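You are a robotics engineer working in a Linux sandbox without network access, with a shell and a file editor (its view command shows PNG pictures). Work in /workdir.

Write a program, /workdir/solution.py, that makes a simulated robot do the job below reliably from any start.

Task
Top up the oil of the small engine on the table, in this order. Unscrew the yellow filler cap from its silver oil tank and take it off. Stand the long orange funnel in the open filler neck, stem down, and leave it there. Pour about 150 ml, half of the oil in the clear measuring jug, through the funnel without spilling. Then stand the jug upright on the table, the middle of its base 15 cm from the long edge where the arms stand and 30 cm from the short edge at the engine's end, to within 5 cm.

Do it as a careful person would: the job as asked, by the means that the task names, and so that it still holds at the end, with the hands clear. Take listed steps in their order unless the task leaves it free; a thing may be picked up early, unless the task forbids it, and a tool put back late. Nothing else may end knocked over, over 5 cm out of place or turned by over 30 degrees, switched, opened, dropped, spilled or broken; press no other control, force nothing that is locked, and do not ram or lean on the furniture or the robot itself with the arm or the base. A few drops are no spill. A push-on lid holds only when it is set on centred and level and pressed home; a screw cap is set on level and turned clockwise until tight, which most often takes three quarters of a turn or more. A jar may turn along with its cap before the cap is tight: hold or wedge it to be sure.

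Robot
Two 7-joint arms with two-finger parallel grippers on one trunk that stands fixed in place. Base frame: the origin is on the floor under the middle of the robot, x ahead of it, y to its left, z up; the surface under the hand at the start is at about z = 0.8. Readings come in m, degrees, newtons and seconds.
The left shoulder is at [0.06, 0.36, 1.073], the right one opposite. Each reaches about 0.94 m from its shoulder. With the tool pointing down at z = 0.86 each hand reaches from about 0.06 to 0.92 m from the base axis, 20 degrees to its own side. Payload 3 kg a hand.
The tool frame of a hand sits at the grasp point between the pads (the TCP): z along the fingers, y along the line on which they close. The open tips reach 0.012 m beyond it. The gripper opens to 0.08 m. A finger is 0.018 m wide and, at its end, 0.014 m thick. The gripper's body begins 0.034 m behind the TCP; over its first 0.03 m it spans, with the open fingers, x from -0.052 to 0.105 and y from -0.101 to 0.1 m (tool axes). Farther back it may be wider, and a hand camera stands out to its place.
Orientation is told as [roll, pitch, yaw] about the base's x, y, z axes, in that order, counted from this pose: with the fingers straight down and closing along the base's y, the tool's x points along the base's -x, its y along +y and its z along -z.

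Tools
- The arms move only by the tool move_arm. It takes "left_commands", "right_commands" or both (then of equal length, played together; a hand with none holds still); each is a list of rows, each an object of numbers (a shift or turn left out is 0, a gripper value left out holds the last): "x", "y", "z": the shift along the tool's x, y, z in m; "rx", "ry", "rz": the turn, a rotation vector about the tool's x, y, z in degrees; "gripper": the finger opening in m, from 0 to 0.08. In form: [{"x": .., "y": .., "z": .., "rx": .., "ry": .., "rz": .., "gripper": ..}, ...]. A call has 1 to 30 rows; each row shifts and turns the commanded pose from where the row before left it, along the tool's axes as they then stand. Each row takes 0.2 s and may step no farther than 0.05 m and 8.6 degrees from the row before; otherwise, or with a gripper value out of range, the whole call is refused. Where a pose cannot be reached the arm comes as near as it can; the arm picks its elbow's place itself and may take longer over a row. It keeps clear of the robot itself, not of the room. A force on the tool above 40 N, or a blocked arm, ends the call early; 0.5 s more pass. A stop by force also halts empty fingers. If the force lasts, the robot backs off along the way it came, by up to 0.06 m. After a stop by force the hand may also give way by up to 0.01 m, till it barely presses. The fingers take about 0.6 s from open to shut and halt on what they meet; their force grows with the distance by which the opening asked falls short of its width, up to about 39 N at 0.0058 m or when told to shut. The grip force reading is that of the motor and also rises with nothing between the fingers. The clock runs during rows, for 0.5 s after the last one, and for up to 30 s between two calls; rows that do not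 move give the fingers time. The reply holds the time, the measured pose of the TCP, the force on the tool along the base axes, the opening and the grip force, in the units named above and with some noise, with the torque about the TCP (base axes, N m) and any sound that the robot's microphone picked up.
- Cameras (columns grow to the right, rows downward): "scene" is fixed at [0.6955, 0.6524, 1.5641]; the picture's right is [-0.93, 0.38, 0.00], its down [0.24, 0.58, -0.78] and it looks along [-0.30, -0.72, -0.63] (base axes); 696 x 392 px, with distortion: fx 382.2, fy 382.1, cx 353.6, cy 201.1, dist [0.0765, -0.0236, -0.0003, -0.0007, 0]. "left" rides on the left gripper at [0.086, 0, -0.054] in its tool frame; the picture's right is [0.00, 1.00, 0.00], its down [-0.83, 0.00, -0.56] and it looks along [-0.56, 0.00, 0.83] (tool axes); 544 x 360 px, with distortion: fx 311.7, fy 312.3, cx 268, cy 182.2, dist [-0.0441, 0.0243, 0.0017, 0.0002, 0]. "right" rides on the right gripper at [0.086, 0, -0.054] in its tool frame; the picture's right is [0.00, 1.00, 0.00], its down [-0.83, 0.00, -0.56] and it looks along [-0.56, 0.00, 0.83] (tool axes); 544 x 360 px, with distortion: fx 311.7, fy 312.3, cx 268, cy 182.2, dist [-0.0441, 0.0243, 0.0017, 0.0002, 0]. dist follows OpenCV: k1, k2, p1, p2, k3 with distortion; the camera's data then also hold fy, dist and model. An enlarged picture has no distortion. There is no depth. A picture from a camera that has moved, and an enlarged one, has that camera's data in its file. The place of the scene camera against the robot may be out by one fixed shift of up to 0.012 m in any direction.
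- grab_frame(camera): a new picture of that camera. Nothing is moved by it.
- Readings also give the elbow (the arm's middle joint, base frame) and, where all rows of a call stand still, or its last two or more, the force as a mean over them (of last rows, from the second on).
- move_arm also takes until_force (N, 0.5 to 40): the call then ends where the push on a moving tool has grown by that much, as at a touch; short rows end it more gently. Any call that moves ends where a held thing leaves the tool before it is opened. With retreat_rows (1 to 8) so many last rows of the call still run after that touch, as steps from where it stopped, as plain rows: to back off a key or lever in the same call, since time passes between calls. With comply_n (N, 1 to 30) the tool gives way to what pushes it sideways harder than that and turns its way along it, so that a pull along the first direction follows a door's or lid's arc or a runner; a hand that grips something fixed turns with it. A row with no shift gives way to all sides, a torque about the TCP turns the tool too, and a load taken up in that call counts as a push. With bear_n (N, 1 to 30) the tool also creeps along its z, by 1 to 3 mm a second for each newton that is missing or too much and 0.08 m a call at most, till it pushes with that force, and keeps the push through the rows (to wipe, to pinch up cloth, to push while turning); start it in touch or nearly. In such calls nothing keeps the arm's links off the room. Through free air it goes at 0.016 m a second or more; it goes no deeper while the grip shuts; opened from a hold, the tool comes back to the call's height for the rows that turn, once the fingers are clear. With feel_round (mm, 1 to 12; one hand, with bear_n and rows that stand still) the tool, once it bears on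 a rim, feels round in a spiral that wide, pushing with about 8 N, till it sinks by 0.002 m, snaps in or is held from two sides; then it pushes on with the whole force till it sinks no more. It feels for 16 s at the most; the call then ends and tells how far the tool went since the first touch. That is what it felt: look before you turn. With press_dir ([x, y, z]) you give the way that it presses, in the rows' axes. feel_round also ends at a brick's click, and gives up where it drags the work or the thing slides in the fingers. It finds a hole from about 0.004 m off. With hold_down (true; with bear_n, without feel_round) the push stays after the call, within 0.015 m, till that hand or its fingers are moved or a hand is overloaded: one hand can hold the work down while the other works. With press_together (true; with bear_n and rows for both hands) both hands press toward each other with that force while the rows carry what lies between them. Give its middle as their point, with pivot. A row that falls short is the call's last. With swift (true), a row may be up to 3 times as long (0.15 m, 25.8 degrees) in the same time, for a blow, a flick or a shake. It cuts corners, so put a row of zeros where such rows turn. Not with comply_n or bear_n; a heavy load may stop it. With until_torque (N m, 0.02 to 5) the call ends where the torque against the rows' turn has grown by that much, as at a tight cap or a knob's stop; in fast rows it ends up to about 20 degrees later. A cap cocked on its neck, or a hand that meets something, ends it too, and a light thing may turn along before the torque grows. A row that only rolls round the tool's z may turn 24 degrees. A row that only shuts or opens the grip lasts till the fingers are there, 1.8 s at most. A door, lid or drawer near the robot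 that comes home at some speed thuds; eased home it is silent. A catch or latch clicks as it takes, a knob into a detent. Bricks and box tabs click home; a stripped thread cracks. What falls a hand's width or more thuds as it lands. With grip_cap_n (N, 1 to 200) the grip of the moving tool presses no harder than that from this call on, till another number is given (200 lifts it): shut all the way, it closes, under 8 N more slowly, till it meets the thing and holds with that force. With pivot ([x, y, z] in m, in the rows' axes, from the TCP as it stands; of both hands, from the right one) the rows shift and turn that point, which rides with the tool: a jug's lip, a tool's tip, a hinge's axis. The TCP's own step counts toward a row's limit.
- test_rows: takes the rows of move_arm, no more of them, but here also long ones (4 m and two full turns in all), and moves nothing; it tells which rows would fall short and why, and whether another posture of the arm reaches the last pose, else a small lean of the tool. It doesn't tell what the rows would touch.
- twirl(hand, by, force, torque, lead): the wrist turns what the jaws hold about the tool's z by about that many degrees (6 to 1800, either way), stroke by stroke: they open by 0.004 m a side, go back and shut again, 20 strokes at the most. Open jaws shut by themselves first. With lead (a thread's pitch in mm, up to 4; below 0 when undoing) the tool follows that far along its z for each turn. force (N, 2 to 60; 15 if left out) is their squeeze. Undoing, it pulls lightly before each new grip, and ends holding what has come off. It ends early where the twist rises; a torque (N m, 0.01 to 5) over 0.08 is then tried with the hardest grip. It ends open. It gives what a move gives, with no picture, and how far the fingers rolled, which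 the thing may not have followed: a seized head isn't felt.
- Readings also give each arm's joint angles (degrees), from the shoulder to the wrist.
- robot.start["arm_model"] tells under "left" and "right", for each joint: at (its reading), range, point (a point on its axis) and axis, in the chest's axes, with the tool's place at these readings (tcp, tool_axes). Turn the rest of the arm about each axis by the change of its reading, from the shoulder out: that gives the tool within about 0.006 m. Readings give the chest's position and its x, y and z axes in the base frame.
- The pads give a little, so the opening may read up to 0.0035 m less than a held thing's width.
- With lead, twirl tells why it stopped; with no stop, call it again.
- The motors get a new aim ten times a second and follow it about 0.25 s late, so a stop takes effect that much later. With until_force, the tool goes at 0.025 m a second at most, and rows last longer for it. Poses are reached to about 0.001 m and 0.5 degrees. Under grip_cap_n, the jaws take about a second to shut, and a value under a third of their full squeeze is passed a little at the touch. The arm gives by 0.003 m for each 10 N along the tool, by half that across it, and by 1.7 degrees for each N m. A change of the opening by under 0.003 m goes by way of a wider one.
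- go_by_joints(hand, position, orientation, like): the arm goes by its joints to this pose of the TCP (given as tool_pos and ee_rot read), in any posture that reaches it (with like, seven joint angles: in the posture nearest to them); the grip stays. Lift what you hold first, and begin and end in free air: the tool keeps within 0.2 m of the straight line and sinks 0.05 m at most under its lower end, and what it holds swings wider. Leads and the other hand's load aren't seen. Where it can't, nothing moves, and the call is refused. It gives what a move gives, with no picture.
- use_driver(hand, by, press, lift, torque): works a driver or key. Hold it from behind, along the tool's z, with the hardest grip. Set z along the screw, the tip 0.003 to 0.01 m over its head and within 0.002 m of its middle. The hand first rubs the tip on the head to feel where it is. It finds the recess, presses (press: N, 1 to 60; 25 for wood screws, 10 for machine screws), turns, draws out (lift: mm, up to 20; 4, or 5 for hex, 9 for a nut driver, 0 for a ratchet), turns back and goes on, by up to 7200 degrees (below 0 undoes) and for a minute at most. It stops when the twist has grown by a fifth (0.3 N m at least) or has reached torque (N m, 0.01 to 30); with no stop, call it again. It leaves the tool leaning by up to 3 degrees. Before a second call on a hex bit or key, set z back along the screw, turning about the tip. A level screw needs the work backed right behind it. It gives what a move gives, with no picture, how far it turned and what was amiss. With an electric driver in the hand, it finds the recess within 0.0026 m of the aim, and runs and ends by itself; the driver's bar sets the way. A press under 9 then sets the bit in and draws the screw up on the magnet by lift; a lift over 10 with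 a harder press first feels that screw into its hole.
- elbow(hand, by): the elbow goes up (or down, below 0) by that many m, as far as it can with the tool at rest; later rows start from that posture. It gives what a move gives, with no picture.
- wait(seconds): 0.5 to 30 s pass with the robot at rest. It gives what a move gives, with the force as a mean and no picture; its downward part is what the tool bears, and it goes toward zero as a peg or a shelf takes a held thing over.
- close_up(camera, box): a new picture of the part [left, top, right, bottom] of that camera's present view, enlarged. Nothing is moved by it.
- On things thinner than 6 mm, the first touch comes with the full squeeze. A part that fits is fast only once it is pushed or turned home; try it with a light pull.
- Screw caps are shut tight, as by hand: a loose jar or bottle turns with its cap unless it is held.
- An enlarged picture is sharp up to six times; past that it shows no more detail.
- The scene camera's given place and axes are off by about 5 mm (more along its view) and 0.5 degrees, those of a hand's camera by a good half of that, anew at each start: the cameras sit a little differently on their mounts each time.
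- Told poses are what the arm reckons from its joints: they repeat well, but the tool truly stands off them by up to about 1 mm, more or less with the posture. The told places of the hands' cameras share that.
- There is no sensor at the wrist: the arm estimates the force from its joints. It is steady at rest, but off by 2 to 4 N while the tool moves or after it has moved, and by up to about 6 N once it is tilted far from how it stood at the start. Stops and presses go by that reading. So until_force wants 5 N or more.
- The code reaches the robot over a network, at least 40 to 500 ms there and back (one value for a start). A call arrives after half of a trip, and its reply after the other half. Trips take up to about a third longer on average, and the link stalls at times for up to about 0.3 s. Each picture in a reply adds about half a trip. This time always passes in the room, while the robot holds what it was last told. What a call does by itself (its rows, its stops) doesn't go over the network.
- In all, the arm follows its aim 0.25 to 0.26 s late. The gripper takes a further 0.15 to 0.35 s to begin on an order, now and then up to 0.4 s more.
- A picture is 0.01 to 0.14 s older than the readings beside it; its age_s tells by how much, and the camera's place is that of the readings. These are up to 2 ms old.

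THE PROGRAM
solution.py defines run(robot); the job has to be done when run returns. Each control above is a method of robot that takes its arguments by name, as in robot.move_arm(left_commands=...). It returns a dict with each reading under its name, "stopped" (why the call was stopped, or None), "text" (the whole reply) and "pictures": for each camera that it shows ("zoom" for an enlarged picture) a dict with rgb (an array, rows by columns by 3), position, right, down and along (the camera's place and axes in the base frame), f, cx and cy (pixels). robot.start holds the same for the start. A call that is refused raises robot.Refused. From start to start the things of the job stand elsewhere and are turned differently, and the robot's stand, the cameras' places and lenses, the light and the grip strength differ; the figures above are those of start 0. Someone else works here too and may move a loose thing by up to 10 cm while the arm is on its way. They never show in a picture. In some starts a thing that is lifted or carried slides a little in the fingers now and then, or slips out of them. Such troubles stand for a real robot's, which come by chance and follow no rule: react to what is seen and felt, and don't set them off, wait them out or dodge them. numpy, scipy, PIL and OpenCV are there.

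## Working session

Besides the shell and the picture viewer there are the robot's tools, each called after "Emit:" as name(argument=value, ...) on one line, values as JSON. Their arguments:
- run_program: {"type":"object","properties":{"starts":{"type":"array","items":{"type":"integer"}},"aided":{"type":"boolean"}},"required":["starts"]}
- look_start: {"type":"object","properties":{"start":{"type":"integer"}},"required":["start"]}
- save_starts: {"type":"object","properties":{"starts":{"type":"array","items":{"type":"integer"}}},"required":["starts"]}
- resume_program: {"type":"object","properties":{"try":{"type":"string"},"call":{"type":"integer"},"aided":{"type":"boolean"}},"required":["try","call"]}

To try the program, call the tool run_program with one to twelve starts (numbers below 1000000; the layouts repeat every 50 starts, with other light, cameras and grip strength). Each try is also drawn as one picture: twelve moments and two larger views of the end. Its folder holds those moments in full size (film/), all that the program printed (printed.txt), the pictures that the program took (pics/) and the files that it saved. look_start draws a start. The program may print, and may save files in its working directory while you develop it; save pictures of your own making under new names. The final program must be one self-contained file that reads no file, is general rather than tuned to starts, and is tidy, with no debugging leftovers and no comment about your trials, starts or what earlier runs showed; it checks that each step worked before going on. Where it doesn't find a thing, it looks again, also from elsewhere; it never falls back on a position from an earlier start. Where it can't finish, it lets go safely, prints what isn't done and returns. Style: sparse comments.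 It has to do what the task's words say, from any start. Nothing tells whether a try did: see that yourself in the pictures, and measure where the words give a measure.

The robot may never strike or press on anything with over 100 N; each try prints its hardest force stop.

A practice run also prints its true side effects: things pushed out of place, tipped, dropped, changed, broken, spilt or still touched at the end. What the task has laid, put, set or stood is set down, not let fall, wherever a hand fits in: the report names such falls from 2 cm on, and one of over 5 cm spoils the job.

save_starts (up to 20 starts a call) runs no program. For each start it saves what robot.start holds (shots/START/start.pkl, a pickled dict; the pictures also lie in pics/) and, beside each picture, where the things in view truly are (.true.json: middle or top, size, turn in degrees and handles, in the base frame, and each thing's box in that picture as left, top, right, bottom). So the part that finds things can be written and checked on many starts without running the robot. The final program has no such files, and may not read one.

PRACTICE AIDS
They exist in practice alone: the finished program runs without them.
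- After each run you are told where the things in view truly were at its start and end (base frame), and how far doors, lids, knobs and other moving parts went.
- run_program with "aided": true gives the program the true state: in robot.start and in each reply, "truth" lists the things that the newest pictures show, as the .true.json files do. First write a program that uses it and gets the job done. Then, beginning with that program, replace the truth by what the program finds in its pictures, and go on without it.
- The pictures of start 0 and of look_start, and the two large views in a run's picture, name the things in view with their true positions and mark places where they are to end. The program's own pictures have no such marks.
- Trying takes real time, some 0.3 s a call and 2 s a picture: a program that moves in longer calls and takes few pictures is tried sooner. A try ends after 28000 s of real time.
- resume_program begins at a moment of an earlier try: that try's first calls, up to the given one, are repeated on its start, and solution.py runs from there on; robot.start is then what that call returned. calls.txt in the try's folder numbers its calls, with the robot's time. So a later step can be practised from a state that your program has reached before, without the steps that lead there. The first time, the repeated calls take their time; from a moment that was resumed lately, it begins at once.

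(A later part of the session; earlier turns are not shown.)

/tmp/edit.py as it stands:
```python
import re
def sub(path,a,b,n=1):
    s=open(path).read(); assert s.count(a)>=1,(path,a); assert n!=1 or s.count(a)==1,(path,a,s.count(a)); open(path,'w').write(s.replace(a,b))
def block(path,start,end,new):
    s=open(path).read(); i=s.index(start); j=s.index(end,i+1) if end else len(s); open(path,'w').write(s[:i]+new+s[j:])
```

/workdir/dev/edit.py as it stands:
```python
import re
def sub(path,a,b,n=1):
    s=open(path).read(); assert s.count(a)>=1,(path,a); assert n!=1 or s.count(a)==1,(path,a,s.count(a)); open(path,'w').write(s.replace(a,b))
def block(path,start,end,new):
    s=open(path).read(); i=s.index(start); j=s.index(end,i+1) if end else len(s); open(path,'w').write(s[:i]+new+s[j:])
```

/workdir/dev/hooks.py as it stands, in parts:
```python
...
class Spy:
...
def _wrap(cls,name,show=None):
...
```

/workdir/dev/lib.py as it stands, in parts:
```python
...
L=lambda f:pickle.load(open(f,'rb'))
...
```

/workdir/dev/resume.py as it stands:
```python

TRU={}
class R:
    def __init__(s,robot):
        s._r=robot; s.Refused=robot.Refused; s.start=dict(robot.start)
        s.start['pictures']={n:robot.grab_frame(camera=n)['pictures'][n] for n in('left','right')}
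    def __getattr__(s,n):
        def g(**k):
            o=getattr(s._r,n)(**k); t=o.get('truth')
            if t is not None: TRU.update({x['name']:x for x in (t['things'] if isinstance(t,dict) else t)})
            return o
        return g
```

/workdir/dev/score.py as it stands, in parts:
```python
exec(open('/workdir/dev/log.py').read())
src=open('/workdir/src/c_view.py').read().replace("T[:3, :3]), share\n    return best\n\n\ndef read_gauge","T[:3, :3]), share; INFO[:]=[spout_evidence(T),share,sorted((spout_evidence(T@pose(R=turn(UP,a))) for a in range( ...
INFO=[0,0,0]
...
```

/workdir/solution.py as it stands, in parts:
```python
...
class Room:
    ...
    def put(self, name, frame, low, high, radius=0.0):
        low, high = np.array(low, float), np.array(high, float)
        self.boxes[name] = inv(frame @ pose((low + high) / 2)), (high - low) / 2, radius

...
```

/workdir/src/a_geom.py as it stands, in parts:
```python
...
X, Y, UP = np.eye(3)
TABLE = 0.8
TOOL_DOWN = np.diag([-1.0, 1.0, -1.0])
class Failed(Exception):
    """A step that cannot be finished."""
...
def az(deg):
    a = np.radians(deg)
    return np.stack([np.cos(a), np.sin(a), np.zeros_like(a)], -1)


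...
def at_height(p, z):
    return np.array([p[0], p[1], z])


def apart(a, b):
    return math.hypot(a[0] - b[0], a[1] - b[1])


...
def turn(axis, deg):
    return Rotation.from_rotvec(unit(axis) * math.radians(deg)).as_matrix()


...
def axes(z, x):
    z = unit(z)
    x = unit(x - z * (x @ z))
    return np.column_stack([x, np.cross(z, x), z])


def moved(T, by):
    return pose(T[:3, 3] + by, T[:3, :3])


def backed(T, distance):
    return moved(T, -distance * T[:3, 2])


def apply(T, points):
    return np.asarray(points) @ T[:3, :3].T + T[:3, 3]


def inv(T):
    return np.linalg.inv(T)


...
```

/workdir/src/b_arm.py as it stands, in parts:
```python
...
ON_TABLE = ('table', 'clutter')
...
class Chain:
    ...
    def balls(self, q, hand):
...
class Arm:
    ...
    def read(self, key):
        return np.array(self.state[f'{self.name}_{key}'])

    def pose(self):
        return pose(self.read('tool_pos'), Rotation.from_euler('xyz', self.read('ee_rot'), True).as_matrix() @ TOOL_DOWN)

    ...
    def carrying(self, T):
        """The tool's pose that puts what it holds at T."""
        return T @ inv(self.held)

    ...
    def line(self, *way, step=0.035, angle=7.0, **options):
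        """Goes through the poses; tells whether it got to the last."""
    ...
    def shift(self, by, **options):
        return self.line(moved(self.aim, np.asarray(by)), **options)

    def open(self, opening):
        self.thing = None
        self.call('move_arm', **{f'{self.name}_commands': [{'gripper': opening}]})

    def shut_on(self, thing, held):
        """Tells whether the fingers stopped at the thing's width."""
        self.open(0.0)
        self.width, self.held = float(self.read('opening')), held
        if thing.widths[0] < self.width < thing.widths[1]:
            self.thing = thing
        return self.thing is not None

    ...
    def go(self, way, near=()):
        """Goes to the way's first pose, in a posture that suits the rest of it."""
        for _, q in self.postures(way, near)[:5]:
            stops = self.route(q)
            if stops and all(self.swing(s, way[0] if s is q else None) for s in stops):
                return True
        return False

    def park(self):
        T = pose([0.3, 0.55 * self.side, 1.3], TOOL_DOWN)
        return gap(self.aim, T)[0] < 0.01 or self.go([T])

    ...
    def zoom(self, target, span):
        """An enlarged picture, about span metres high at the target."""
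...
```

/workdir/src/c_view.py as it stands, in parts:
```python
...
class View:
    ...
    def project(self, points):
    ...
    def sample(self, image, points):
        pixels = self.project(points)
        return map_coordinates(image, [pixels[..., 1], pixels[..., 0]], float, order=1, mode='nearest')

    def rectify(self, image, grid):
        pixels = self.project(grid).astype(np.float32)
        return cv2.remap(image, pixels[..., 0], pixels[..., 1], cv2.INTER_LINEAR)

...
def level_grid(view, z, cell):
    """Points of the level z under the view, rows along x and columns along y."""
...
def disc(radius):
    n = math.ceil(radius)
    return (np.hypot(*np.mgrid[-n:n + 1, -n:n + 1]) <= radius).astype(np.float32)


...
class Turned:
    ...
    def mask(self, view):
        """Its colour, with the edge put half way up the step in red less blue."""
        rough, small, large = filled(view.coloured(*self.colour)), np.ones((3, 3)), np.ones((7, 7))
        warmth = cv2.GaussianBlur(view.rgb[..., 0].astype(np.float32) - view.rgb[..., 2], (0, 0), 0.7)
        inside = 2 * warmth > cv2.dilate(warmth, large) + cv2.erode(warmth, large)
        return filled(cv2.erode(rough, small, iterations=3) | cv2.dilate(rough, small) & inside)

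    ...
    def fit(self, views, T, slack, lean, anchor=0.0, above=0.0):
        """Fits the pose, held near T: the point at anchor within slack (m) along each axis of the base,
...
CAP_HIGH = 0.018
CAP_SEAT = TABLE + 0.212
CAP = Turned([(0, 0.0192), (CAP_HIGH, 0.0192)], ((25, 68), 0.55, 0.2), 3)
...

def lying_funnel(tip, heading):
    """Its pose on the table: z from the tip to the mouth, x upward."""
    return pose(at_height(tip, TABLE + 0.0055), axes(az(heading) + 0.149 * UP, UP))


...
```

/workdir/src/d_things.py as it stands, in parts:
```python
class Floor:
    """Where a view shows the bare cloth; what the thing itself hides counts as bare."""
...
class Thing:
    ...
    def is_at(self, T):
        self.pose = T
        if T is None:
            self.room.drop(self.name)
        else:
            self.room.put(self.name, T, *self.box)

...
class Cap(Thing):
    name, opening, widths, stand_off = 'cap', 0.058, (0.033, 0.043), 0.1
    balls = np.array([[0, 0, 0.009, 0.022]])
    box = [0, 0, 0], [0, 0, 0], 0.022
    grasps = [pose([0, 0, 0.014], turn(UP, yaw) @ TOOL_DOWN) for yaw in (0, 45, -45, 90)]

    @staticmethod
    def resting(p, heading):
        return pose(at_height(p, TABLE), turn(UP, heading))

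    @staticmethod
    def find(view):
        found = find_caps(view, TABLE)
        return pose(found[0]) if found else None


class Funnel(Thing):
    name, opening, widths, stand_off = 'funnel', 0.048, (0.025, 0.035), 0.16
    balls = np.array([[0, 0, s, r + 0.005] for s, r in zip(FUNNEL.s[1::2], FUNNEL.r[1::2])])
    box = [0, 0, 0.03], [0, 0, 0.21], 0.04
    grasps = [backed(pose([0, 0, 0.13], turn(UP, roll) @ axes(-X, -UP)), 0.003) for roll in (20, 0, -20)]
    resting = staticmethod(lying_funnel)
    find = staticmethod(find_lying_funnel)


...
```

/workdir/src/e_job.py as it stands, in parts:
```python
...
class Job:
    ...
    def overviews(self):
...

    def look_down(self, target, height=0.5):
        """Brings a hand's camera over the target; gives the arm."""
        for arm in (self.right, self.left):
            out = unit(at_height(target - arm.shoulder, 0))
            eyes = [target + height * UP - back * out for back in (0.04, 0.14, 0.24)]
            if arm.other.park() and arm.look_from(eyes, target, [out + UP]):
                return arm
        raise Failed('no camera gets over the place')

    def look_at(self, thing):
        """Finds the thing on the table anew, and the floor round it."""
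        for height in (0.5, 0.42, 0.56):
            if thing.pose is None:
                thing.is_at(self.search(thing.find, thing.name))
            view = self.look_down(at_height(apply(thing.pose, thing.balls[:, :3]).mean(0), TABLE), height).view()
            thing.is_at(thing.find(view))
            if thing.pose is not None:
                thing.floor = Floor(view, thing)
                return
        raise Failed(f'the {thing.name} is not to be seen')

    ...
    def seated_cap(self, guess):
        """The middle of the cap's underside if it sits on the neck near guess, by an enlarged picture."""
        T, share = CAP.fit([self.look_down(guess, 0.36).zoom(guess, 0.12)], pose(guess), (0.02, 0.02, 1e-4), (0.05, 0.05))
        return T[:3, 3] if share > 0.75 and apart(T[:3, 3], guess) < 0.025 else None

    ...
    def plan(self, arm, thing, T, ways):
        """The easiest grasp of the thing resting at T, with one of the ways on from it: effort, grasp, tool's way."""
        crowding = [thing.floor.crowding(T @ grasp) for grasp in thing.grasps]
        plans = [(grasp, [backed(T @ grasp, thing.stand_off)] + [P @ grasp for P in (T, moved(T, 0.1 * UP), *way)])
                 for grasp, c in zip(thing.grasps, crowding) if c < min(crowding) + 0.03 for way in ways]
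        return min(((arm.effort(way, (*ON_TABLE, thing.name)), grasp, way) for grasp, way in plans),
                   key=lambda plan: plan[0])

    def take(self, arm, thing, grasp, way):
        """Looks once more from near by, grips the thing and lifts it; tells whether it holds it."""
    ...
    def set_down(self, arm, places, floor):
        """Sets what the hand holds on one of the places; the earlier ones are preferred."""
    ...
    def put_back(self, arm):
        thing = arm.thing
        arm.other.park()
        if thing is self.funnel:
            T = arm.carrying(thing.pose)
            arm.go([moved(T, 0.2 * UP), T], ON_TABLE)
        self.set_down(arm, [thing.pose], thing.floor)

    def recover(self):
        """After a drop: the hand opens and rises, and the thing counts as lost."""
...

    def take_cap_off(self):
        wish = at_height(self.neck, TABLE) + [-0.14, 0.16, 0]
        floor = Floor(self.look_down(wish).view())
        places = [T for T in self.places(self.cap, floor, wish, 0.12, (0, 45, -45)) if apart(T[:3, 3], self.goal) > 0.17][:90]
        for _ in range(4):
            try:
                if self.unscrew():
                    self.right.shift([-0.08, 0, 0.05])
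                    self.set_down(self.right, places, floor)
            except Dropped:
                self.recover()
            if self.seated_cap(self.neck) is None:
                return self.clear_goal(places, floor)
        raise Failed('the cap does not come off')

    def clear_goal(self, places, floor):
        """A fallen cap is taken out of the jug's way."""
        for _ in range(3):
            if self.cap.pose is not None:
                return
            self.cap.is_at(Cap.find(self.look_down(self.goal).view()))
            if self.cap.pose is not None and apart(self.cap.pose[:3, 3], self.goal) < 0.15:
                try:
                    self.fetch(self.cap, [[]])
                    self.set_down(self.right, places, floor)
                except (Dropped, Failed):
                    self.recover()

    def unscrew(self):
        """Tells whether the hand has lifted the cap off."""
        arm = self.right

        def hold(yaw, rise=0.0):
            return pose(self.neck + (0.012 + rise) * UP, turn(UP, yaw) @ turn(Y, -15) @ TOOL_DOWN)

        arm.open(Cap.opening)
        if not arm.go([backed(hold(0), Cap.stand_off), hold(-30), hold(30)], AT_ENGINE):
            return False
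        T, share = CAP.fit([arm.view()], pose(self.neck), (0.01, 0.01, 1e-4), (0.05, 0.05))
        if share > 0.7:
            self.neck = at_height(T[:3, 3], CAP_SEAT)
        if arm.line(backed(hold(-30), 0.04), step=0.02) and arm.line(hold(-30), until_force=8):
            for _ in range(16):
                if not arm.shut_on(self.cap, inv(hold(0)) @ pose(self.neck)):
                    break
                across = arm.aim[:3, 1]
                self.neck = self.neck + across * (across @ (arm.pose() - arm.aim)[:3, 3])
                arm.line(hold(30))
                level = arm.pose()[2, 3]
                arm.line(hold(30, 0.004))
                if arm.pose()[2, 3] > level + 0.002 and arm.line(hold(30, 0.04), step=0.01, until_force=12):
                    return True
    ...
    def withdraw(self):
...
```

```bash
cd /workdir && cat > /tmp/e.py <<'E'
exec(open('/workdir/dev/edit.py').read())
p='/workdir/src/c_view.py'
sub(p,'''def lying_funnel(tip, heading):''','''def find_loose_cap(view):
    """The cap on the cloth, flat (either way up) or on its edge."""
    grid, cloth = level_grid(view, TABLE + 0.014, 0.002), view.cloth()
    _, labels, stats, _ = cv2.connectedComponentsWithStats(view.rectify(CAP.mask(view), grid))
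    best, best_share = None, 0.75
    for i in np.flatnonzero(np.abs(stats[:, cv2.CC_STAT_AREA] - 370) < 250):
        middle = grid[labels == i].mean(0)
        if view.sample(cloth, middle + 0.036 * az(np.arange(0, 360, 10))).mean() < 0.55:
            continue
        guesses = [(pose(at_height(middle, TABLE)), 0.05)]
        guesses += [(pose(at_height(middle, TABLE + 0.0192) - CAP_HIGH / 2 * az(heading), axes(az(heading), UP)), 25)
                    for heading in (-60, -15, 30, 75)]
        for guess, swivel in guesses:
            T, share = CAP.fit([view], guess, (0.02, 0.02, 1e-4), (swivel, 0.05), CAP_HIGH / 2)
            if share > best_share:
                best, best_share = T, share + 0.03
    return best


def lettering(view, middle):
    """How much of the flat cap's upper face is thin dark strokes; only its top has them."""
    xs = np.arange(-0.018, 0.018, 0.0002)
    grid = at_height(middle, TABLE + CAP_HIGH) + xs[:, None, None] * X + xs[None, :, None] * Y
    red = view.rectify(view.rgb[..., 0], grid)
    strokes = red < 0.55 * cv2.morphologyEx(red, cv2.MORPH_CLOSE, disc(10).astype(np.uint8))
    return strokes[np.hypot(*np.meshgrid(xs, xs)) < 0.011].mean()


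def lying_funnel(tip, heading):''')
p='/workdir/src/d_things.py'
block(p,"    grasps = [pose([0, 0, 0.014]","class Funnel(Thing)",'''    flat_grasps = [pose([0, 0, 0.016], turn(UP, yaw) @ TOOL_DOWN) for yaw in (0, 30, -30, 60, -60, 90, -90)]
    edge_grasps = [backed(pose([0, 0, 0.009], axes(-X, side * UP) @ turn(Y, EDGE_PITCH)), 0.001) for side in (1, -1)]
    find = staticmethod(find_loose_cap)

    @property
    def on_edge(self):
        return self.pose[2, 2] < 0.5

    @property
    def grasps(self):
        return self.edge_grasps if self.on_edge else self.flat_grasps

    @staticmethod
    def resting(p, heading):
        return pose(at_height(p, TABLE), turn(UP, heading))


''')
sub(p,"EDGE_PITCH","-18")
p='/workdir/src/e_job.py'
sub(p,'''        """Finds the thing on the table anew, and the floor round it."""''','''        """Finds the thing on the table anew, and the floor round it; gives the arm that looks."""''')
sub(p,'''            view = self.look_down(at_height(apply(thing.pose, thing.balls[:, :3]).mean(0), TABLE), height).view()
''','''            arm = self.look_down(at_height(apply(thing.pose, thing.balls[:, :3]).mean(0), TABLE), height)
            view = arm.view()
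''')
sub(p,'''                thing.floor = Floor(view, thing)
                return
''','''                thing.floor = Floor(view, thing)
                return arm
''')
sub(p,'''        if thing is self.funnel:
            T = arm.carrying(thing.pose)
            arm.go([moved(T, 0.2 * UP), T], ON_TABLE)
        self.set_down(arm, [thing.pose], thing.floor)
''','''        if thing is not self.jug:
            self.swing_over(arm, thing.pose)
        self.set_down(arm, [thing.pose], thing.floor)

    @staticmethod
    def swing_over(arm, place):
        T = arm.carrying(place)
        return arm.go([moved(T, 0.2 * UP), T], ON_TABLE)
''')
block(p,"    def take_cap_off(self):","    def unscrew(self):",'''    def take_cap_off(self):
        wish = at_height(self.neck, TABLE) + [-0.14, 0.16, 0]
        floor = Floor(self.look_down(wish).view())
        places = [T for T in self.places(self.cap, floor, wish, 0.12, (0, 45, -45)) if apart(T[:3, 3], self.goal) > 0.17][:60]
        for _ in range(4):
            try:
                if self.unscrew():
                    self.right.shift([-0.08, 0.11, 0])
                    self.set_down(self.right, places, floor)
            except Dropped:
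                self.recover()
            if self.seated_cap(self.neck) is None:
                break
        else:
            raise Failed('the cap does not come off')
        if self.cap.pose is None:
            self.cap.is_at(Cap.resting(wish, 0))
        try:
            self.tidy_cap(places, floor)
        except Failed as why:
            print(f'The cap is off, but {why}.')

    def tidy_cap(self, places, floor):
        """Sees to it that the cap stands the right way up, out of the jug's way."""
        cap = self.cap
        for _ in range(7):
            looker = self.look_at(cap)
            view = looker.zoom(cap.pose[:3, 3], 0.1)
            nearer = cap.find(view)
            inverted = not cap.on_edge and lettering(view, (cap.pose if nearer is None else nearer)[:3, 3]) < 0.05
            if not (cap.on_edge or inverted) and apart(cap.pose[:3, 3], self.goal) > 0.14:
                return
            self.left.park()
            self.right.park()
            effort, grasp, way, arm = min(((*self.plan(arm, cap, cap.pose, [[]]), arm) for arm in (self.right, self.left)),
                                          key=lambda plan: plan[0])
            if effort == math.inf:
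                break
            try:
                if self.take(arm, cap, grasp, way):
                    self.lay_cap(self.hand_over(arm) if inverted else arm, places, floor)
            except Dropped:
                self.recover()
        raise Failed('it cannot be stood the right way up')

    def lay_cap(self, arm, places, floor):
        """A cap that stood on its edge is set down leaning so far that it settles flat."""
        if self.cap.on_edge:
            leaning = pose([0, 0, 0.024], turn(Y, -35) @ TOOL_DOWN) @ arm.held
            places = [T @ pose(R=turn(UP, yaw)) @ leaning for T in places[:15] for yaw in (0, 180)]
        any(self.swing_over(arm, T) for T in places[:15])
        self.set_down(arm, places, floor)

    def hand_over(self, giver):
        """Turns the cap over: the other hand takes it from its far side. Gives the arm that then holds it."""
        taker = giver.other
        meetings = [pose([0.45, 0, TABLE + 0.36], axes(-giver.side * Y, turn(Y, roll) @ UP)) for roll in range(0, 360, 45)]
        if giver.go([min(meetings, key=lambda T: giver.effort([T]))]):
            taker.open(Cap.opening)
            holds = [giver.aim @ pose([0, 0, 0.014], turn(UP, roll) @ turn(X, 180)) for roll in (90, -90)]
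            way = min(([backed(T, 0.2), backed(T, 0.12)] for T in holds), key=taker.effort)
            if taker.go(way):
                if (taker.line(backed(way[1], -0.08), step=0.02) and taker.line(backed(way[1], -0.12), until_force=8)
                        and taker.shut_on(self.cap, inv(Cap.flat_grasps[0]))):
                    giver, taker = taker, giver
                taker.open(Cap.opening)
                taker.line(backed(taker.aim, 0.15), step=0.02)
                taker.park()
        return giver

''')
sub(p,'''        def hold(yaw, rise=0.0):
            return pose(self.neck + (0.012 + rise) * UP, turn(UP, yaw) @ turn(Y, -15) @ TOOL_DOWN)
''','''        def hold(yaw, rise=0.0):
            return pose(self.neck + (0.0155 + risen + rise) * UP, turn(UP, yaw) @ turn(Y, -15) @ TOOL_DOWN)
''')
sub(p,'''        """Tells whether the hand has lifted the cap off."""
        arm = self.right
''','''        """Tells whether the hand has lifted the cap off."""
        arm, risen = self.right, 0.0
''')
sub(p,"inv(hold(0)) @ pose(self.neck)):","inv(hold(0)) @ pose(self.neck + risen * UP)):")
sub(p,'''                arm.open(Cap.opening)
                arm.line(hold(-30))
''','''                arm.open(Cap.opening)
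                risen = min(0.004, risen + 0.0007)
                arm.line(hold(-30))
''')
E
python3 /tmp/e.py; cat > /tmp/a.py <<'E'
exec(open('/workdir/dev/log.py').read())
# check the pitch signs: heights of the camera corner and the other corner
E=pose([0,0,0.8192],axes(X,UP))
for g in Cap.edge_grasps:
    T=E@g; print(apply(T,[[0.105,0,-0.034],[-0.052,0,-0.034],[0,0,0]])[:,2])
    Lp=pose([0,0,0.824],turn(Y,-35)@TOOL_DOWN); print(' lay',apply(Lp,[[0.105,0,-0.034],[-0.052,0,-0.034]])[:,2],'axis z',(Lp@inv(g))[2,2])
n=0
for r in sorted(glob.glob('/workdir/runs/02[5-7]*/log.pkl'))[::2]:
    for e in L(r):
        if e['name']=='grab_frame':
            v=View(e['pic']); t=e['truth'].get('oil filler cap'); t0=time.time(); T=find_loose_cap(v); dt=time.time()-t0
            on=t and t['centre'][2]<0.82
            if T is not None and (not on or apart(T[:3,3],t['centre'])>0.012 or T[2,2]<0.5): print('bad',r,e['n'],T[:3,3],T[2,2],t and t['centre'],e['tag'])
            elif T is None and on and e['tag']=='look_at': print('miss',r,e['n'],v.project(t['centre']))
            elif T is not None: n+=1; print(round(lettering(v,T[:3,3]),2),t['tilt'],round(np.linalg.norm(v.eye-T[:3,3]),2),end=' | ')
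print(n)
E
python3 /tmp/a.py
```

```text
[0.82   0.8686 0.8202]
 lay [0.7916 0.8817] axis z -0.2923717047227366
[0.82   0.8686 0.8202]
 lay [0.7916 0.8817] axis z 0.2923717047227366
bad /workdir/runs/025_start100/log.pkl 72 [ 0.5631 -0.0868  0.8   ] 0.9999999999995892 None take_cap_off
bad /workdir/runs/025_start100/log.pkl 74 [ 0.562  -0.0848  0.8   ] 0.9999999999971535 None look_at
bad /workdir/runs/025_start100/log.pkl 103 [ 0.5635 -0.0863  0.8   ] 0.9999999999963918 None pour_oil
bad /workdir/runs/025_start100/log.pkl 105 [ 0.5638 -0.0862  0.8   ] 0.9999999999990629 None look_at
0.13 0 0.31 | 0.01 0 0.56 | bad /workdir/runs/025_start111/log.pkl 67 [ 0.603  -0.1183  0.8   ] 0.9999999999980932 None take_cap_off
bad /workdir/runs/025_start111/log.pkl 69 [ 0.6076 -0.1161  0.8   ] 0.9999999999957837 None look_at
bad /workdir/runs/025_start111/log.pkl 99 [ 0.6028 -0.1184  0.8   ] 0.99999999999993 None pour_oil
bad /workdir/runs/025_start111/log.pkl 101 [ 0.6068 -0.1164  0.8   ] 0.9999999999881313 None look_at
0.0 0 0.5 | bad /workdir/runs/025_start111/log.pkl 137 [ 0.602  -0.1366  0.8192] 4.599532789344373e-06 None look_at
0.0 0 0.51 | bad /workdir/runs/025_start113/log.pkl 97 [ 0.5314 -0.0098  0.8   ] 0.9999999999996274 None pour_oil
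bad /workdir/runs/025_start113/log.pkl 99 [ 0.5286 -0.0068  0.8   ] 0.999999999994106 None look_at
0.0 0 0.34 | 0.0 0 0.55 | bad /workdir/runs/025_start150/log.pkl 68 [ 0.5303 -0.0319  0.8   ] 0.9999999999946012 None look_at
bad /workdir/runs/025_start150/log.pkl 97 [ 0.5295 -0.0326  0.8   ] 0.9999999999996435 None pour_oil
bad /workdir/runs/025_start150/log.pkl 99 [ 0.5284 -0.0322  0.8   ] 0.9999999999935776 None look_at
0.09 0 0.41 | 0.13 0 0.32 | 0.02 0 0.55 | bad /workdir/runs/026_start115/log.pkl 69 [ 0.6128 -0.0957  0.8   ] 0.9999999999653642 None look_at
bad /workdir/runs/026_start115/log.pkl 99 [ 0.6166 -0.0911  0.8   ] 0.9999999999951052 None pour_oil
bad /workdir/runs/026_start115/log.pkl 101 [ 0.6169 -0.0933  0.8   ] 0.9999999999851719 None look_at
0.0 0 0.41 | 0.02 0 0.34 | 0.0 0 0.36 | 0.0 0 0.36 | 0.0 0 0.4 | bad /workdir/runs/026_start115/log.pkl 121 [ 0.6167 -0.0935  0.8   ] 0.9999999999648788 None look_at
bad /workdir/runs/026_start115/log.pkl 124 [ 0.9747 -0.0295  0.8   ] 0.9999999999813832 [0.612, -0.091, 0.809] take
bad /workdir/runs/026_start115/log.pkl 128 [ 0.6162 -0.0937  0.8   ] 0.9999999999820179 None look_at
bad /workdir/runs/026_start115/log.pkl 131 [ 0.9753 -0.0293  0.8   ] 0.9999999999875486 [0.612, -0.091, 0.809] take
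bad /workdir/runs/026_start115/log.pkl 135 [ 0.6164 -0.0935  0.8   ] 0.9999999999997006 None look_at
bad /workdir/runs/026_start115/log.pkl 138 [ 0.9734 -0.029   0.8   ] 0.9999999999829731 [0.612, -0.091, 0.809] take
bad /workdir/runs/026_start115/log.pkl 142 [ 0.616  -0.0933  0.8   ] 0.9999999999985865 None look_at
bad /workdir/runs/026_start115/log.pkl 145 [ 0.9735 -0.0295  0.8   ] 0.9999999999799493 [0.612, -0.091, 0.809] take
bad /workdir/runs/026_start115/log.pkl 149 [ 0.6164 -0.0936  0.8   ] 0.9999999999979853 None look_at
bad /workdir/runs/026_start115/log.pkl 152 [ 0.9752 -0.0297  0.8   ] 0.9999999999803916 [0.612, -0.091, 0.809] take
bad /workdir/runs/026_start115/log.pkl 156 [ 0.6167 -0.0937  0.8   ] 0.9999999999990488 None look_at
bad /workdir/runs/026_start115/log.pkl 159 [ 0.9614 -0.0209  0.8192] -2.131286503731765e-06 [0.612, -0.091, 0.809] take
bad /workdir/runs/026_start115/log.pkl 161 [ 0.6692 -0.2378  0.8192] 1.239305114272257e-05 None look_at
bad /workdir/runs/026_start115/log.pkl 163 [ 0.6164 -0.0935  0.8   ] 0.9999999999983071 None look_at
bad /workdir/runs/026_start115/log.pkl 166 [ 0.9608 -0.0203  0.8192] -2.5960273409662912e-06 [0.612, -0.091, 0.809] take
bad /workdir/runs/027_start115/log.pkl 73 [ 0.6129 -0.0958  0.8   ] 0.9999999999936131 None look_at
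bad /workdir/runs/027_start115/log.pkl 103 [ 0.6159 -0.091   0.8   ] 0.9999999999988592 None pour_oil
bad /workdir/runs/027_start115/log.pkl 105 [ 0.6166 -0.0934  0.8   ] 0.9999999999994067 None look_at
0.0 0 0.41 | 0.02 0 0.34 | 0.0 0 0.36 | 0.0 0 0.36 | 0.0 0 0.4 | bad /workdir/runs/027_start115/log.pkl 125 [ 0.6163 -0.094   0.8   ] 0.9999999999970939 None look_at
bad /workdir/runs/027_start115/log.pkl 128 [ 0.9748 -0.0296  0.8   ] 0.9999999999757483 [0.612, -0.091, 0.809] take
0.0 0 0.42 | 0.0 0 0.37 | bad /workdir/runs/027_start115/log.pkl 161 [ 0.6158 -0.0916  0.8   ] 0.9999999999995636 None look_at
bad /workdir/runs/027_start118/log.pkl 69 [ 0.6065 -0.1556  0.8   ] 0.9999999999989031 None look_at
bad /workdir/runs/027_start118/log.pkl 99 [ 0.6046 -0.1567  0.8   ] 0.9999999999959749 None pour_oil
bad /workdir/runs/027_start118/log.pkl 101 [ 0.6048 -0.1555  0.8   ] 0.9999999999967311 None look_at
bad /workdir/runs/027_start118/log.pkl 104 [ 0.6054 -0.1517  0.8   ] 0.9999999999993509 None take
bad /workdir/runs/027_start120/log.pkl 69 [ 0.6332 -0.0859  0.8   ] 0.9999999999953171 None look_at
bad /workdir/runs/027_start120/log.pkl 99 [ 0.6195 -0.1007  0.8192] 4.036279460918868e-07 None pour_oil
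bad /workdir/runs/027_start120/log.pkl 101 [ 0.6173 -0.0872  0.8192] -1.2417403500062892e-06 None look_at
0.0 0 0.45 | bad /workdir/runs/027_start120/log.pkl 132 [ 0.6236 -0.0874  0.8   ] 0.9999999999563415 [0.636, -0.084, 0.809] set_down
bad /workdir/runs/027_start120/log.pkl 138 [ 0.6281 -0.0882  0.8   ] 0.9999999999990407 None look_at
bad /workdir/runs/027_start122/log.pkl 2 [ 0.6643 -0.2371  0.8192] 1.3585185856807339e-05 [0.75, -0.22, 1.021] survey
bad /workdir/runs/027_start122/log.pkl 68 [ 0.6515 -0.0298  0.8192] -7.200164913493624e-06 None look_at
bad /workdir/runs/027_start122/log.pkl 100 [ 0.6521 -0.0332  0.8192] -2.7137979666918622e-06 None look_at
0.03 0 0.42 | bad /workdir/runs/027_start122/log.pkl 136 [ 0.6552 -0.0461  0.8192] -7.608452843394039e-07 None look_at
0.0 0 0.53 | bad /workdir/runs/027_start124/log.pkl 108 [ 0.6037 -0.1014  0.8192] 6.070043567663776e-07 None look_at
bad /workdir/runs/027_start124/log.pkl 120 [ 0.6005 -0.0982  0.8192] -4.302463739682307e-07 [0.619, -0.095, 0.809] pour_oil
bad /workdir/runs/027_start124/log.pkl 138 [ 0.6001 -0.0975  0.8192] -4.7293110448844427e-07 [0.619, -0.095, 0.809] set_down
0.0 180 0.52 | bad /workdir/runs/027_start126/log.pkl 109 [0.5689 0.0394 0.8   ] 0.9999999999945802 None look_at
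bad /workdir/runs/027_start126/log.pkl 128 [0.5689 0.0384 0.8   ] 0.9999999999921124 None look_at
bad /workdir/runs/027_start126/log.pkl 139 [0.5558 0.0577 0.8192] -4.6235122459528495e-06 [0.567, 0.041, 0.809] pour_oil
0.0 180 0.44 | bad /workdir/runs/027_start126/log.pkl 163 [0.5694 0.0431 0.8   ] 0.9999999999995142 None look_at
26
```

```bash
cd /workdir && cat > /tmp/e.py <<'E'
exec(open('/workdir/dev/edit.py').read())
p='/workdir/src/c_view.py'
block(p,"def find_loose_cap(view):","def lettering(",'''def yellow_spots(view):
    """Middles of the yellow patches of the cap's size that have cloth round them."""
    grid, cloth = level_grid(view, TABLE + 0.014, 0.002), view.cloth()
    _, labels, stats, _ = cv2.connectedComponentsWithStats(view.rectify(CAP.mask(view), grid))
    spots = [at_height(grid[labels == i].mean(0), TABLE) for i in np.flatnonzero(np.abs(stats[:, cv2.CC_STAT_AREA] - 370) < 250)]
    return [p for p in spots if view.sample(cloth, p + 0.04 * az(np.arange(0, 360, 10))).mean() > 0.55]


def fit_loose_cap(view, spot):
    """The cap at that spot, flat (either way up) or on its edge; wants a near or enlarged picture."""
    guesses = [(pose(spot), 0.05)] + [(pose(spot + 0.0192 * UP - CAP_HIGH / 2 * az(heading), axes(az(heading), UP)), 25)
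                                      for heading in (-60, -15, 30, 75)]
    T, share = max((CAP.fit([view], guess, (0.02, 0.02, 1e-4), (swivel, 0.05), CAP_HIGH / 2) for guess, swivel in guesses),
                   key=lambda fit: fit[1])
    return T if share > 0.8 else None


''')
p='/workdir/src/d_things.py'
sub(p,"    find = staticmethod(find_loose_cap)\n","    inverted = False\n")
sub(p,'''        return pose(at_height(p, TABLE), turn(UP, heading))


class Funnel''','''        return pose(at_height(p, TABLE), turn(UP, heading))

    def find(self, view):
        """Only near where it is thought to be."""
        near = [p for p in yellow_spots(view) if self.pose is not None and apart(p, self.pose[:3, 3]) < 0.05]
        return fit_loose_cap(view, near[0]) if near else None


class Funnel''')
p='/workdir/src/e_job.py'
sub(p,"; gives the arm that looks.",".")
sub(p,'''            arm = self.look_down(at_height(apply(thing.pose, thing.balls[:, :3]).mean(0), TABLE), height)
            view = arm.view()
''','''            view = self.look_down(at_height(apply(thing.pose, thing.balls[:, :3]).mean(0), TABLE), height).view()
''')
sub(p,'''                thing.floor = Floor(view, thing)
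                return arm
''','''                thing.floor = Floor(view, thing)
                return
''')
sub(p,'''        if self.cap.pose is None:
            self.cap.is_at(Cap.resting(wish, 0))
        try:
            self.tidy_cap(places, floor)
        except Failed as why:
            print(f'The cap is off, but {why}.')
''','''        if self.cap.pose is None and not self.right_cap(places, floor):
            print('Not done: standing the fallen cap the right way up.')

    def see_cap(self, likely):
        """Seeks the loose cap, first near the likely place, and sees how it lies; tells whether it is found."""
        cap = self.cap
        for overview in itertools.chain([self.look_down(likely).view()], self.overviews()):
            for spot in sorted(yellow_spots(overview), key=lambda p: apart(p, likely)):
                arm = self.camera_over(spot, 0.42)
                if arm:
                    cap.pose, view = pose(spot), arm.zoom(spot, 0.13)
                    cap.is_at(cap.find(view))
                if cap.pose is not None:
                    cap.inverted = not cap.on_edge and lettering(view, cap.pose[:3, 3]) < 0.05
                    cap.floor = Floor(arm.view(), cap)
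                    return True
        return False
''')
block(p,"    def tidy_cap(","    def lay_cap(",'''    def right_cap(self, places, floor):
        """Tells whether the fallen cap has come to stand the right way up, out of the jug's way."""
        cap = self.cap
        for _ in range(7):
            likely = (places[0] if cap.pose is None else cap.pose)[:3, 3]
            cap.is_at(None)
            if not self.see_cap(at_height(likely, TABLE)):
                break
            if not (cap.on_edge or cap.inverted) and apart(cap.pose[:3, 3], self.goal) > 0.14:
                return True
            self.left.park()
            self.right.park()
            effort, grasp, way, arm = min(((*self.plan(arm, cap, cap.pose, [[]]), arm) for arm in (self.right, self.left)),
                                          key=lambda plan: plan[0])
            if effort == math.inf:
                break
            try:
                if self.take(arm, cap, grasp, way):
                    self.lay_cap(self.hand_over(arm) if cap.inverted else arm, places, floor)
            except Dropped:
                self.recover()
        return False

''')
sub(p,"turn(Y, -35) @ TOOL_DOWN) @ arm.held","turn(Y, 35) @ TOOL_DOWN) @ arm.held")
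sub(p,'''    def look_down(self, target, height=0.5):
        """Brings a hand's camera over the target; gives the arm."""
''','''    def camera_over(self, target, height):
        """Brings a hand's camera over the target; gives the arm, or None."""
''')
sub(p,'''                return arm
        raise Failed('no camera gets over the place')
''','''                return arm
        return None

    def look_down(self, target, height=0.5):
        arm = self.camera_over(target, height)
        if not arm:
            raise Failed('no camera gets over the place')
        return arm
''')
E
python3 /tmp/e.py; cat > dev/x8.py <<'E'

MODE=__MODE__
_run=None
def run(robot):
    global SPY
    SPY=Spy(R(robot)); job=Job(SPY); SPY.job=job; arm=job.right
    job.left.park()
    job.room.put('engine', pose(), [0.55, -2, 0], [2, 2, TABLE + 0.4])
    job.look_down(np.array([0.6,-0.1,0.8]),0.62).view(); job.look_down(np.array([0.45,0.1,0.8]),0.62).view()
    job.neck=at_height(TRU['oil filler neck']['centre'],CAP_SEAT); job.goal=at_height(job.neck,TABLE)+[-0.375,0.02,0]
    base = pose(at_height(job.neck, TABLE))
    job.room.put('engine', base, [0.07, -0.25, 0], [0.3, 0.12, 0.39]); job.room.put('tank', base, [-0.1, -0.28, 0], [0.07, 0.08, 0.2]); job.room.put('neck', base, [0, 0, 0], [0, 0, 0.21], 0.02)
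    job.look_at(job.jug); job.look_at(job.funnel)
    wish = at_height(job.neck, TABLE) + [-0.14, 0.16, 0]
    floor = Floor(job.look_down(wish).view())
    places = [T for T in job.places(job.cap, floor, wish, 0.12, (0, 45, -45)) if apart(T[:3, 3], job.goal) > 0.17][:60]
    def state(): t=TRU['oil filler cap']; return t['centre'],t['tilt']
    _le=lettering
    def le(v,m): r=_le(v,m); print('  lettering',SPY.n,round(r,3),state()); return r
    globals()['lettering']=le
    try:
        for mode in MODE:
            if mode!='asis':
                C=np.array(state()[0]); job.left.park()
                T=pose(at_height(C,0.816),turn(UP,mode[0])@turn(Y,-20)@TOOL_DOWN)
                arm.open(0.06); print('go',arm.go([backed(T,0.1),T],(*ON_TABLE,'cap'))); arm.line(T,step=0.02); arm.open(0.0)
                P=pose(at_height(wish,0.8+mode[2]),turn(UP,mode[0])@turn(Y,mode[1])@TOOL_DOWN)
                arm.line(moved(T,0.1*UP),moved(P,0.06*UP),P); arm.open(0.06); arm.line(backed(P,0.05),moved(P,0.2*UP)); arm.view()
            job.cap.is_at(None); print('before',state())
            print('righted',job.right_cap(places,floor),state())
        job.withdraw()
    finally: pickle.dump(LOG,open('log.pkl','wb'))
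_wrap(Job,'hand_over',lambda j,r,a:(a.name,r.name)); _wrap(Job,'lay_cap'); _wrap(Job,'see_cap',lambda j,r,a:(r,r and (j.cap.pose[:3,3],j.cap.pose[:3,2],j.cap.inverted)))
E
cat > dev/mk8.sh <<'E'
./build.sh dev 1 0; cat dev/resume.py >> solution.py; sed -e "s/__MODE__/$1/" dev/x8.py >> solution.py
E
bash dev/mk8.sh "['asis',(0,62,0.045)]"
```

```text
1571 solution.py
```

Emit:
resume_program(try="runs/027_start126", call=68, aided=true)

```text
start 126: the program crashed; ended at 145 s after 6 calls; force stops 0; side effects: sump/cap tipped; picture: runs/031_start126/film.png
truly, at the start (base frame, m): engine oil sump middle [0.66, -0.17, 0.94], turned -90.0 degrees; long funnel middle [0.584, 0.243, 0.824], turned 118.0 degrees; oil filler neck top [0.7, -0.17, 0.947], turned -90.0 degrees; measuring jug middle [0.312, 0.067, 0.872], turned -101.0 degrees; table front strip top [0.305, 0.35, 0.8], turned -90.0 degrees; air filter latch middle [0.787, -0.378, 1.131], turned to 0.0 degrees (shut 0.0, open 90.0); throttle lever middle [0.798, -0.247, 1.127], turned to -0.0 degrees (shut 0.0, open 40.0); sooty spark plug middle [0.799, -0.17, 1.15], turned -90.0 degrees; air filter lid middle [0.831, -0.338, 1.118], turned to -0.0 degrees (shut 0.0, open 105.0); oil filler cap middle [0.7, -0.17, 1.021], turned -90.0 degrees; choke lever middle [0.798, -0.266, 1.047], turned to -0.0 degrees (shut 0.0, open 40.0); release button middle [0.652, -0.405, 0.928], slid to -0.0 (shut 0.0, open 0.004)
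truly, at the end (base frame, m): engine oil sump middle [0.66, -0.17, 0.94], turned -90.0 degrees; long funnel middle [0.584, 0.243, 0.824], turned 118.0 degrees; oil filler neck top [0.7, -0.17, 0.947], turned -90.0 degrees; measuring jug middle [0.312, 0.067, 0.872], turned -101.0 degrees; table front strip top [0.305, 0.35, 0.8], turned -90.0 degrees
truly, parts that move: air filter latch turns from 0 (shut) to 90 (open) degrees: 0 at the start, 0 to 0 on the way, 0 at the end; throttle lever turns from 0 (shut) to 40 (open) degrees: -0 at the start, -0 to -0 on the way, -0 at the end; air filter lid turns from 0 (shut) to 105 (open) degrees: -0 at the start, -0 to -0 on the way, -0 at the end; choke lever turns from 0 (shut) to 40 (open) degrees: -0 at the start, -0 to -0 on the way, -0 at the end; release button slides from 0 (shut) to 4 (open) mm: -0 at the start, -0 to -0 on the way, -0 at the end; oil drain valve turns from 0 (shut) to 90 (open) degrees: 0 at the start, 0 to 0 on the way, 0 at the end; flywheel turns from 0 (shut) to 360 (open) degrees: 0 at the start, 0 to 0 on the way, 0 at the end; battery master switch turns from 0 (shut) to 90 (open) degrees: 0 at the start, 0 to 0 on the way, 0 at the end
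Traceback (most recent call last):
  File "solution.py", line 1593, in run
    job.neck=at_height(TRU['oil filler neck']['centre'],CAP_SEAT); job.goal=at_height(job.neck,TABLE)+[-0.375,0.02,0]
                       ~~~~~~~~~~~~~~~~~~~~~~^^^^^^^^^^
KeyError: 'centre'
```

```bash
cd /workdir && sed -i "s/at_height(TRU\['oil filler neck'\]\['centre'\],CAP_SEAT)/at_height(np.array(TRU['engine oil sump']['centre'])+[0.04,0,0],CAP_SEAT)/" dev/x8.py && bash dev/mk8.sh "['asis',(0,62,0.045)]"
```

```text
1571 solution.py
```

Emit:
resume_program(try="runs/027_start126", call=68, aided=true)

```text
start 126: the program ran to its end; ended at 377 s after 110 calls; force stops 0; side effects: none; picture: runs/032_start126/film.png
truly, at the start (base frame, m): engine oil sump middle [0.66, -0.17, 0.94], turned -90.0 degrees; long funnel middle [0.584, 0.243, 0.824], turned 118.0 degrees; oil filler neck top [0.7, -0.17, 0.947], turned -90.0 degrees; measuring jug middle [0.312, 0.067, 0.872], turned -101.0 degrees; table front strip top [0.305, 0.35, 0.8], turned -90.0 degrees; air filter latch middle [0.787, -0.378, 1.131], turned to 0.0 degrees (shut 0.0, open 90.0); throttle lever middle [0.798, -0.247, 1.127], turned to -0.0 degrees (shut 0.0, open 40.0); sooty spark plug middle [0.799, -0.17, 1.15], turned -90.0 degrees; air filter lid middle [0.831, -0.338, 1.118], turned to -0.0 degrees (shut 0.0, open 105.0); oil filler cap middle [0.7, -0.17, 1.021], turned -90.0 degrees; choke lever middle [0.798, -0.266, 1.047], turned to -0.0 degrees (shut 0.0, open 40.0); release button middle [0.652, -0.405, 0.928], slid to -0.0 (shut 0.0, open 0.004)
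truly, at the end (base frame, m): engine oil sump middle [0.66, -0.17, 0.94], turned -90.0 degrees; long funnel middle [0.584, 0.243, 0.824], turned 118.0 degrees; oil filler neck top [0.7, -0.17, 0.947], turned -90.0 degrees; measuring jug middle [0.312, 0.067, 0.872], turned -101.0 degrees
truly, parts that move: air filter latch turns from 0 (shut) to 90 (open) degrees: 0 at the start, 0 to 0 on the way, 0 at the end; throttle lever turns from 0 (shut) to 40 (open) degrees: -0 at the start, -0 to -0 on the way, -0 at the end; air filter lid turns from 0 (shut) to 105 (open) degrees: -0 at the start, -0 to -0 on the way, -0 at the end; choke lever turns from 0 (shut) to 40 (open) degrees: -0 at the start, -0 to -0 on the way, -0 at the end; release button slides from 0 (shut) to 4 (open) mm: -0 at the start, -0 to -0 on the way, -0 at the end; oil drain valve turns from 0 (shut) to 90 (open) degrees: 0 at the start, 0 to 0 on the way, 0 at the end; flywheel turns from 0 (shut) to 360 (open) degrees: 0 at the start, 0 to 0 on the way, 0 at the end; battery master switch turns from 0 (shut) to 90 (open) degrees: 0 at the start, 0 to 0 on the way, 0 at the end
before ([0.567, 0.041, 0.809], 180)
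  lettering 18 0.0 ([0.567, 0.041, 0.809], 180)
14-19 t=165 see_cap (True, (array([0.5659, 0.0418, 0.8   ]), array([ 0., -0.,  1.]), np.True_))
20-28 t=189 take (True, 'right', 'cap', 0.0377)
  stop 29 191.3 hand_over go_by_joints stopped (right hand): the held thing left the tool; the commanded pose is now the measured one
The cap slipped out of the hand.
  lettering 35 0.0 ([0.542, 0.056, 0.809], 180)
31-36 t=199 see_cap (True, (array([0.5398, 0.0566, 0.8   ]), array([ 0., -0.,  1.]), np.True_))
37-45 t=221 take (True, 'right', 'cap', 0.0377)
45-54 t=247 hand_over ('right', 'left')
  lettering 65 0.173 ([0.53, -0.01, 0.809], 0)
60-66 t=276 see_cap (True, (array([ 0.5284, -0.0095,  0.8   ]), array([-0.,  0.,  1.]), np.False_))
righted True ([0.53, -0.01, 0.809], 0)
go False
  short 72  right [0.199 0.361] [ 25.6  80.9  -1.7  25.7  30.  129.2  31. ]
before ([0.59, -0.01, 0.809], 180)
  lettering 77 0.0 ([0.59, -0.01, 0.809], 180)
73-78 t=298 see_cap (True, (array([ 0.5885, -0.0089,  0.8   ]), array([-0.,  0.,  1.]), np.True_))
79-87 t=322 take (True, 'left', 'cap', 0.038)
87-96 t=347 hand_over ('left', 'right')
  lettering 106 0.177 ([0.524, -0.016, 0.809], 0)
102-107 t=371 see_cap (True, (array([ 0.522 , -0.0154,  0.8   ]), array([ 0., -0.,  1.]), np.False_))
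righted True ([0.524, -0.016, 0.809], 0)
```

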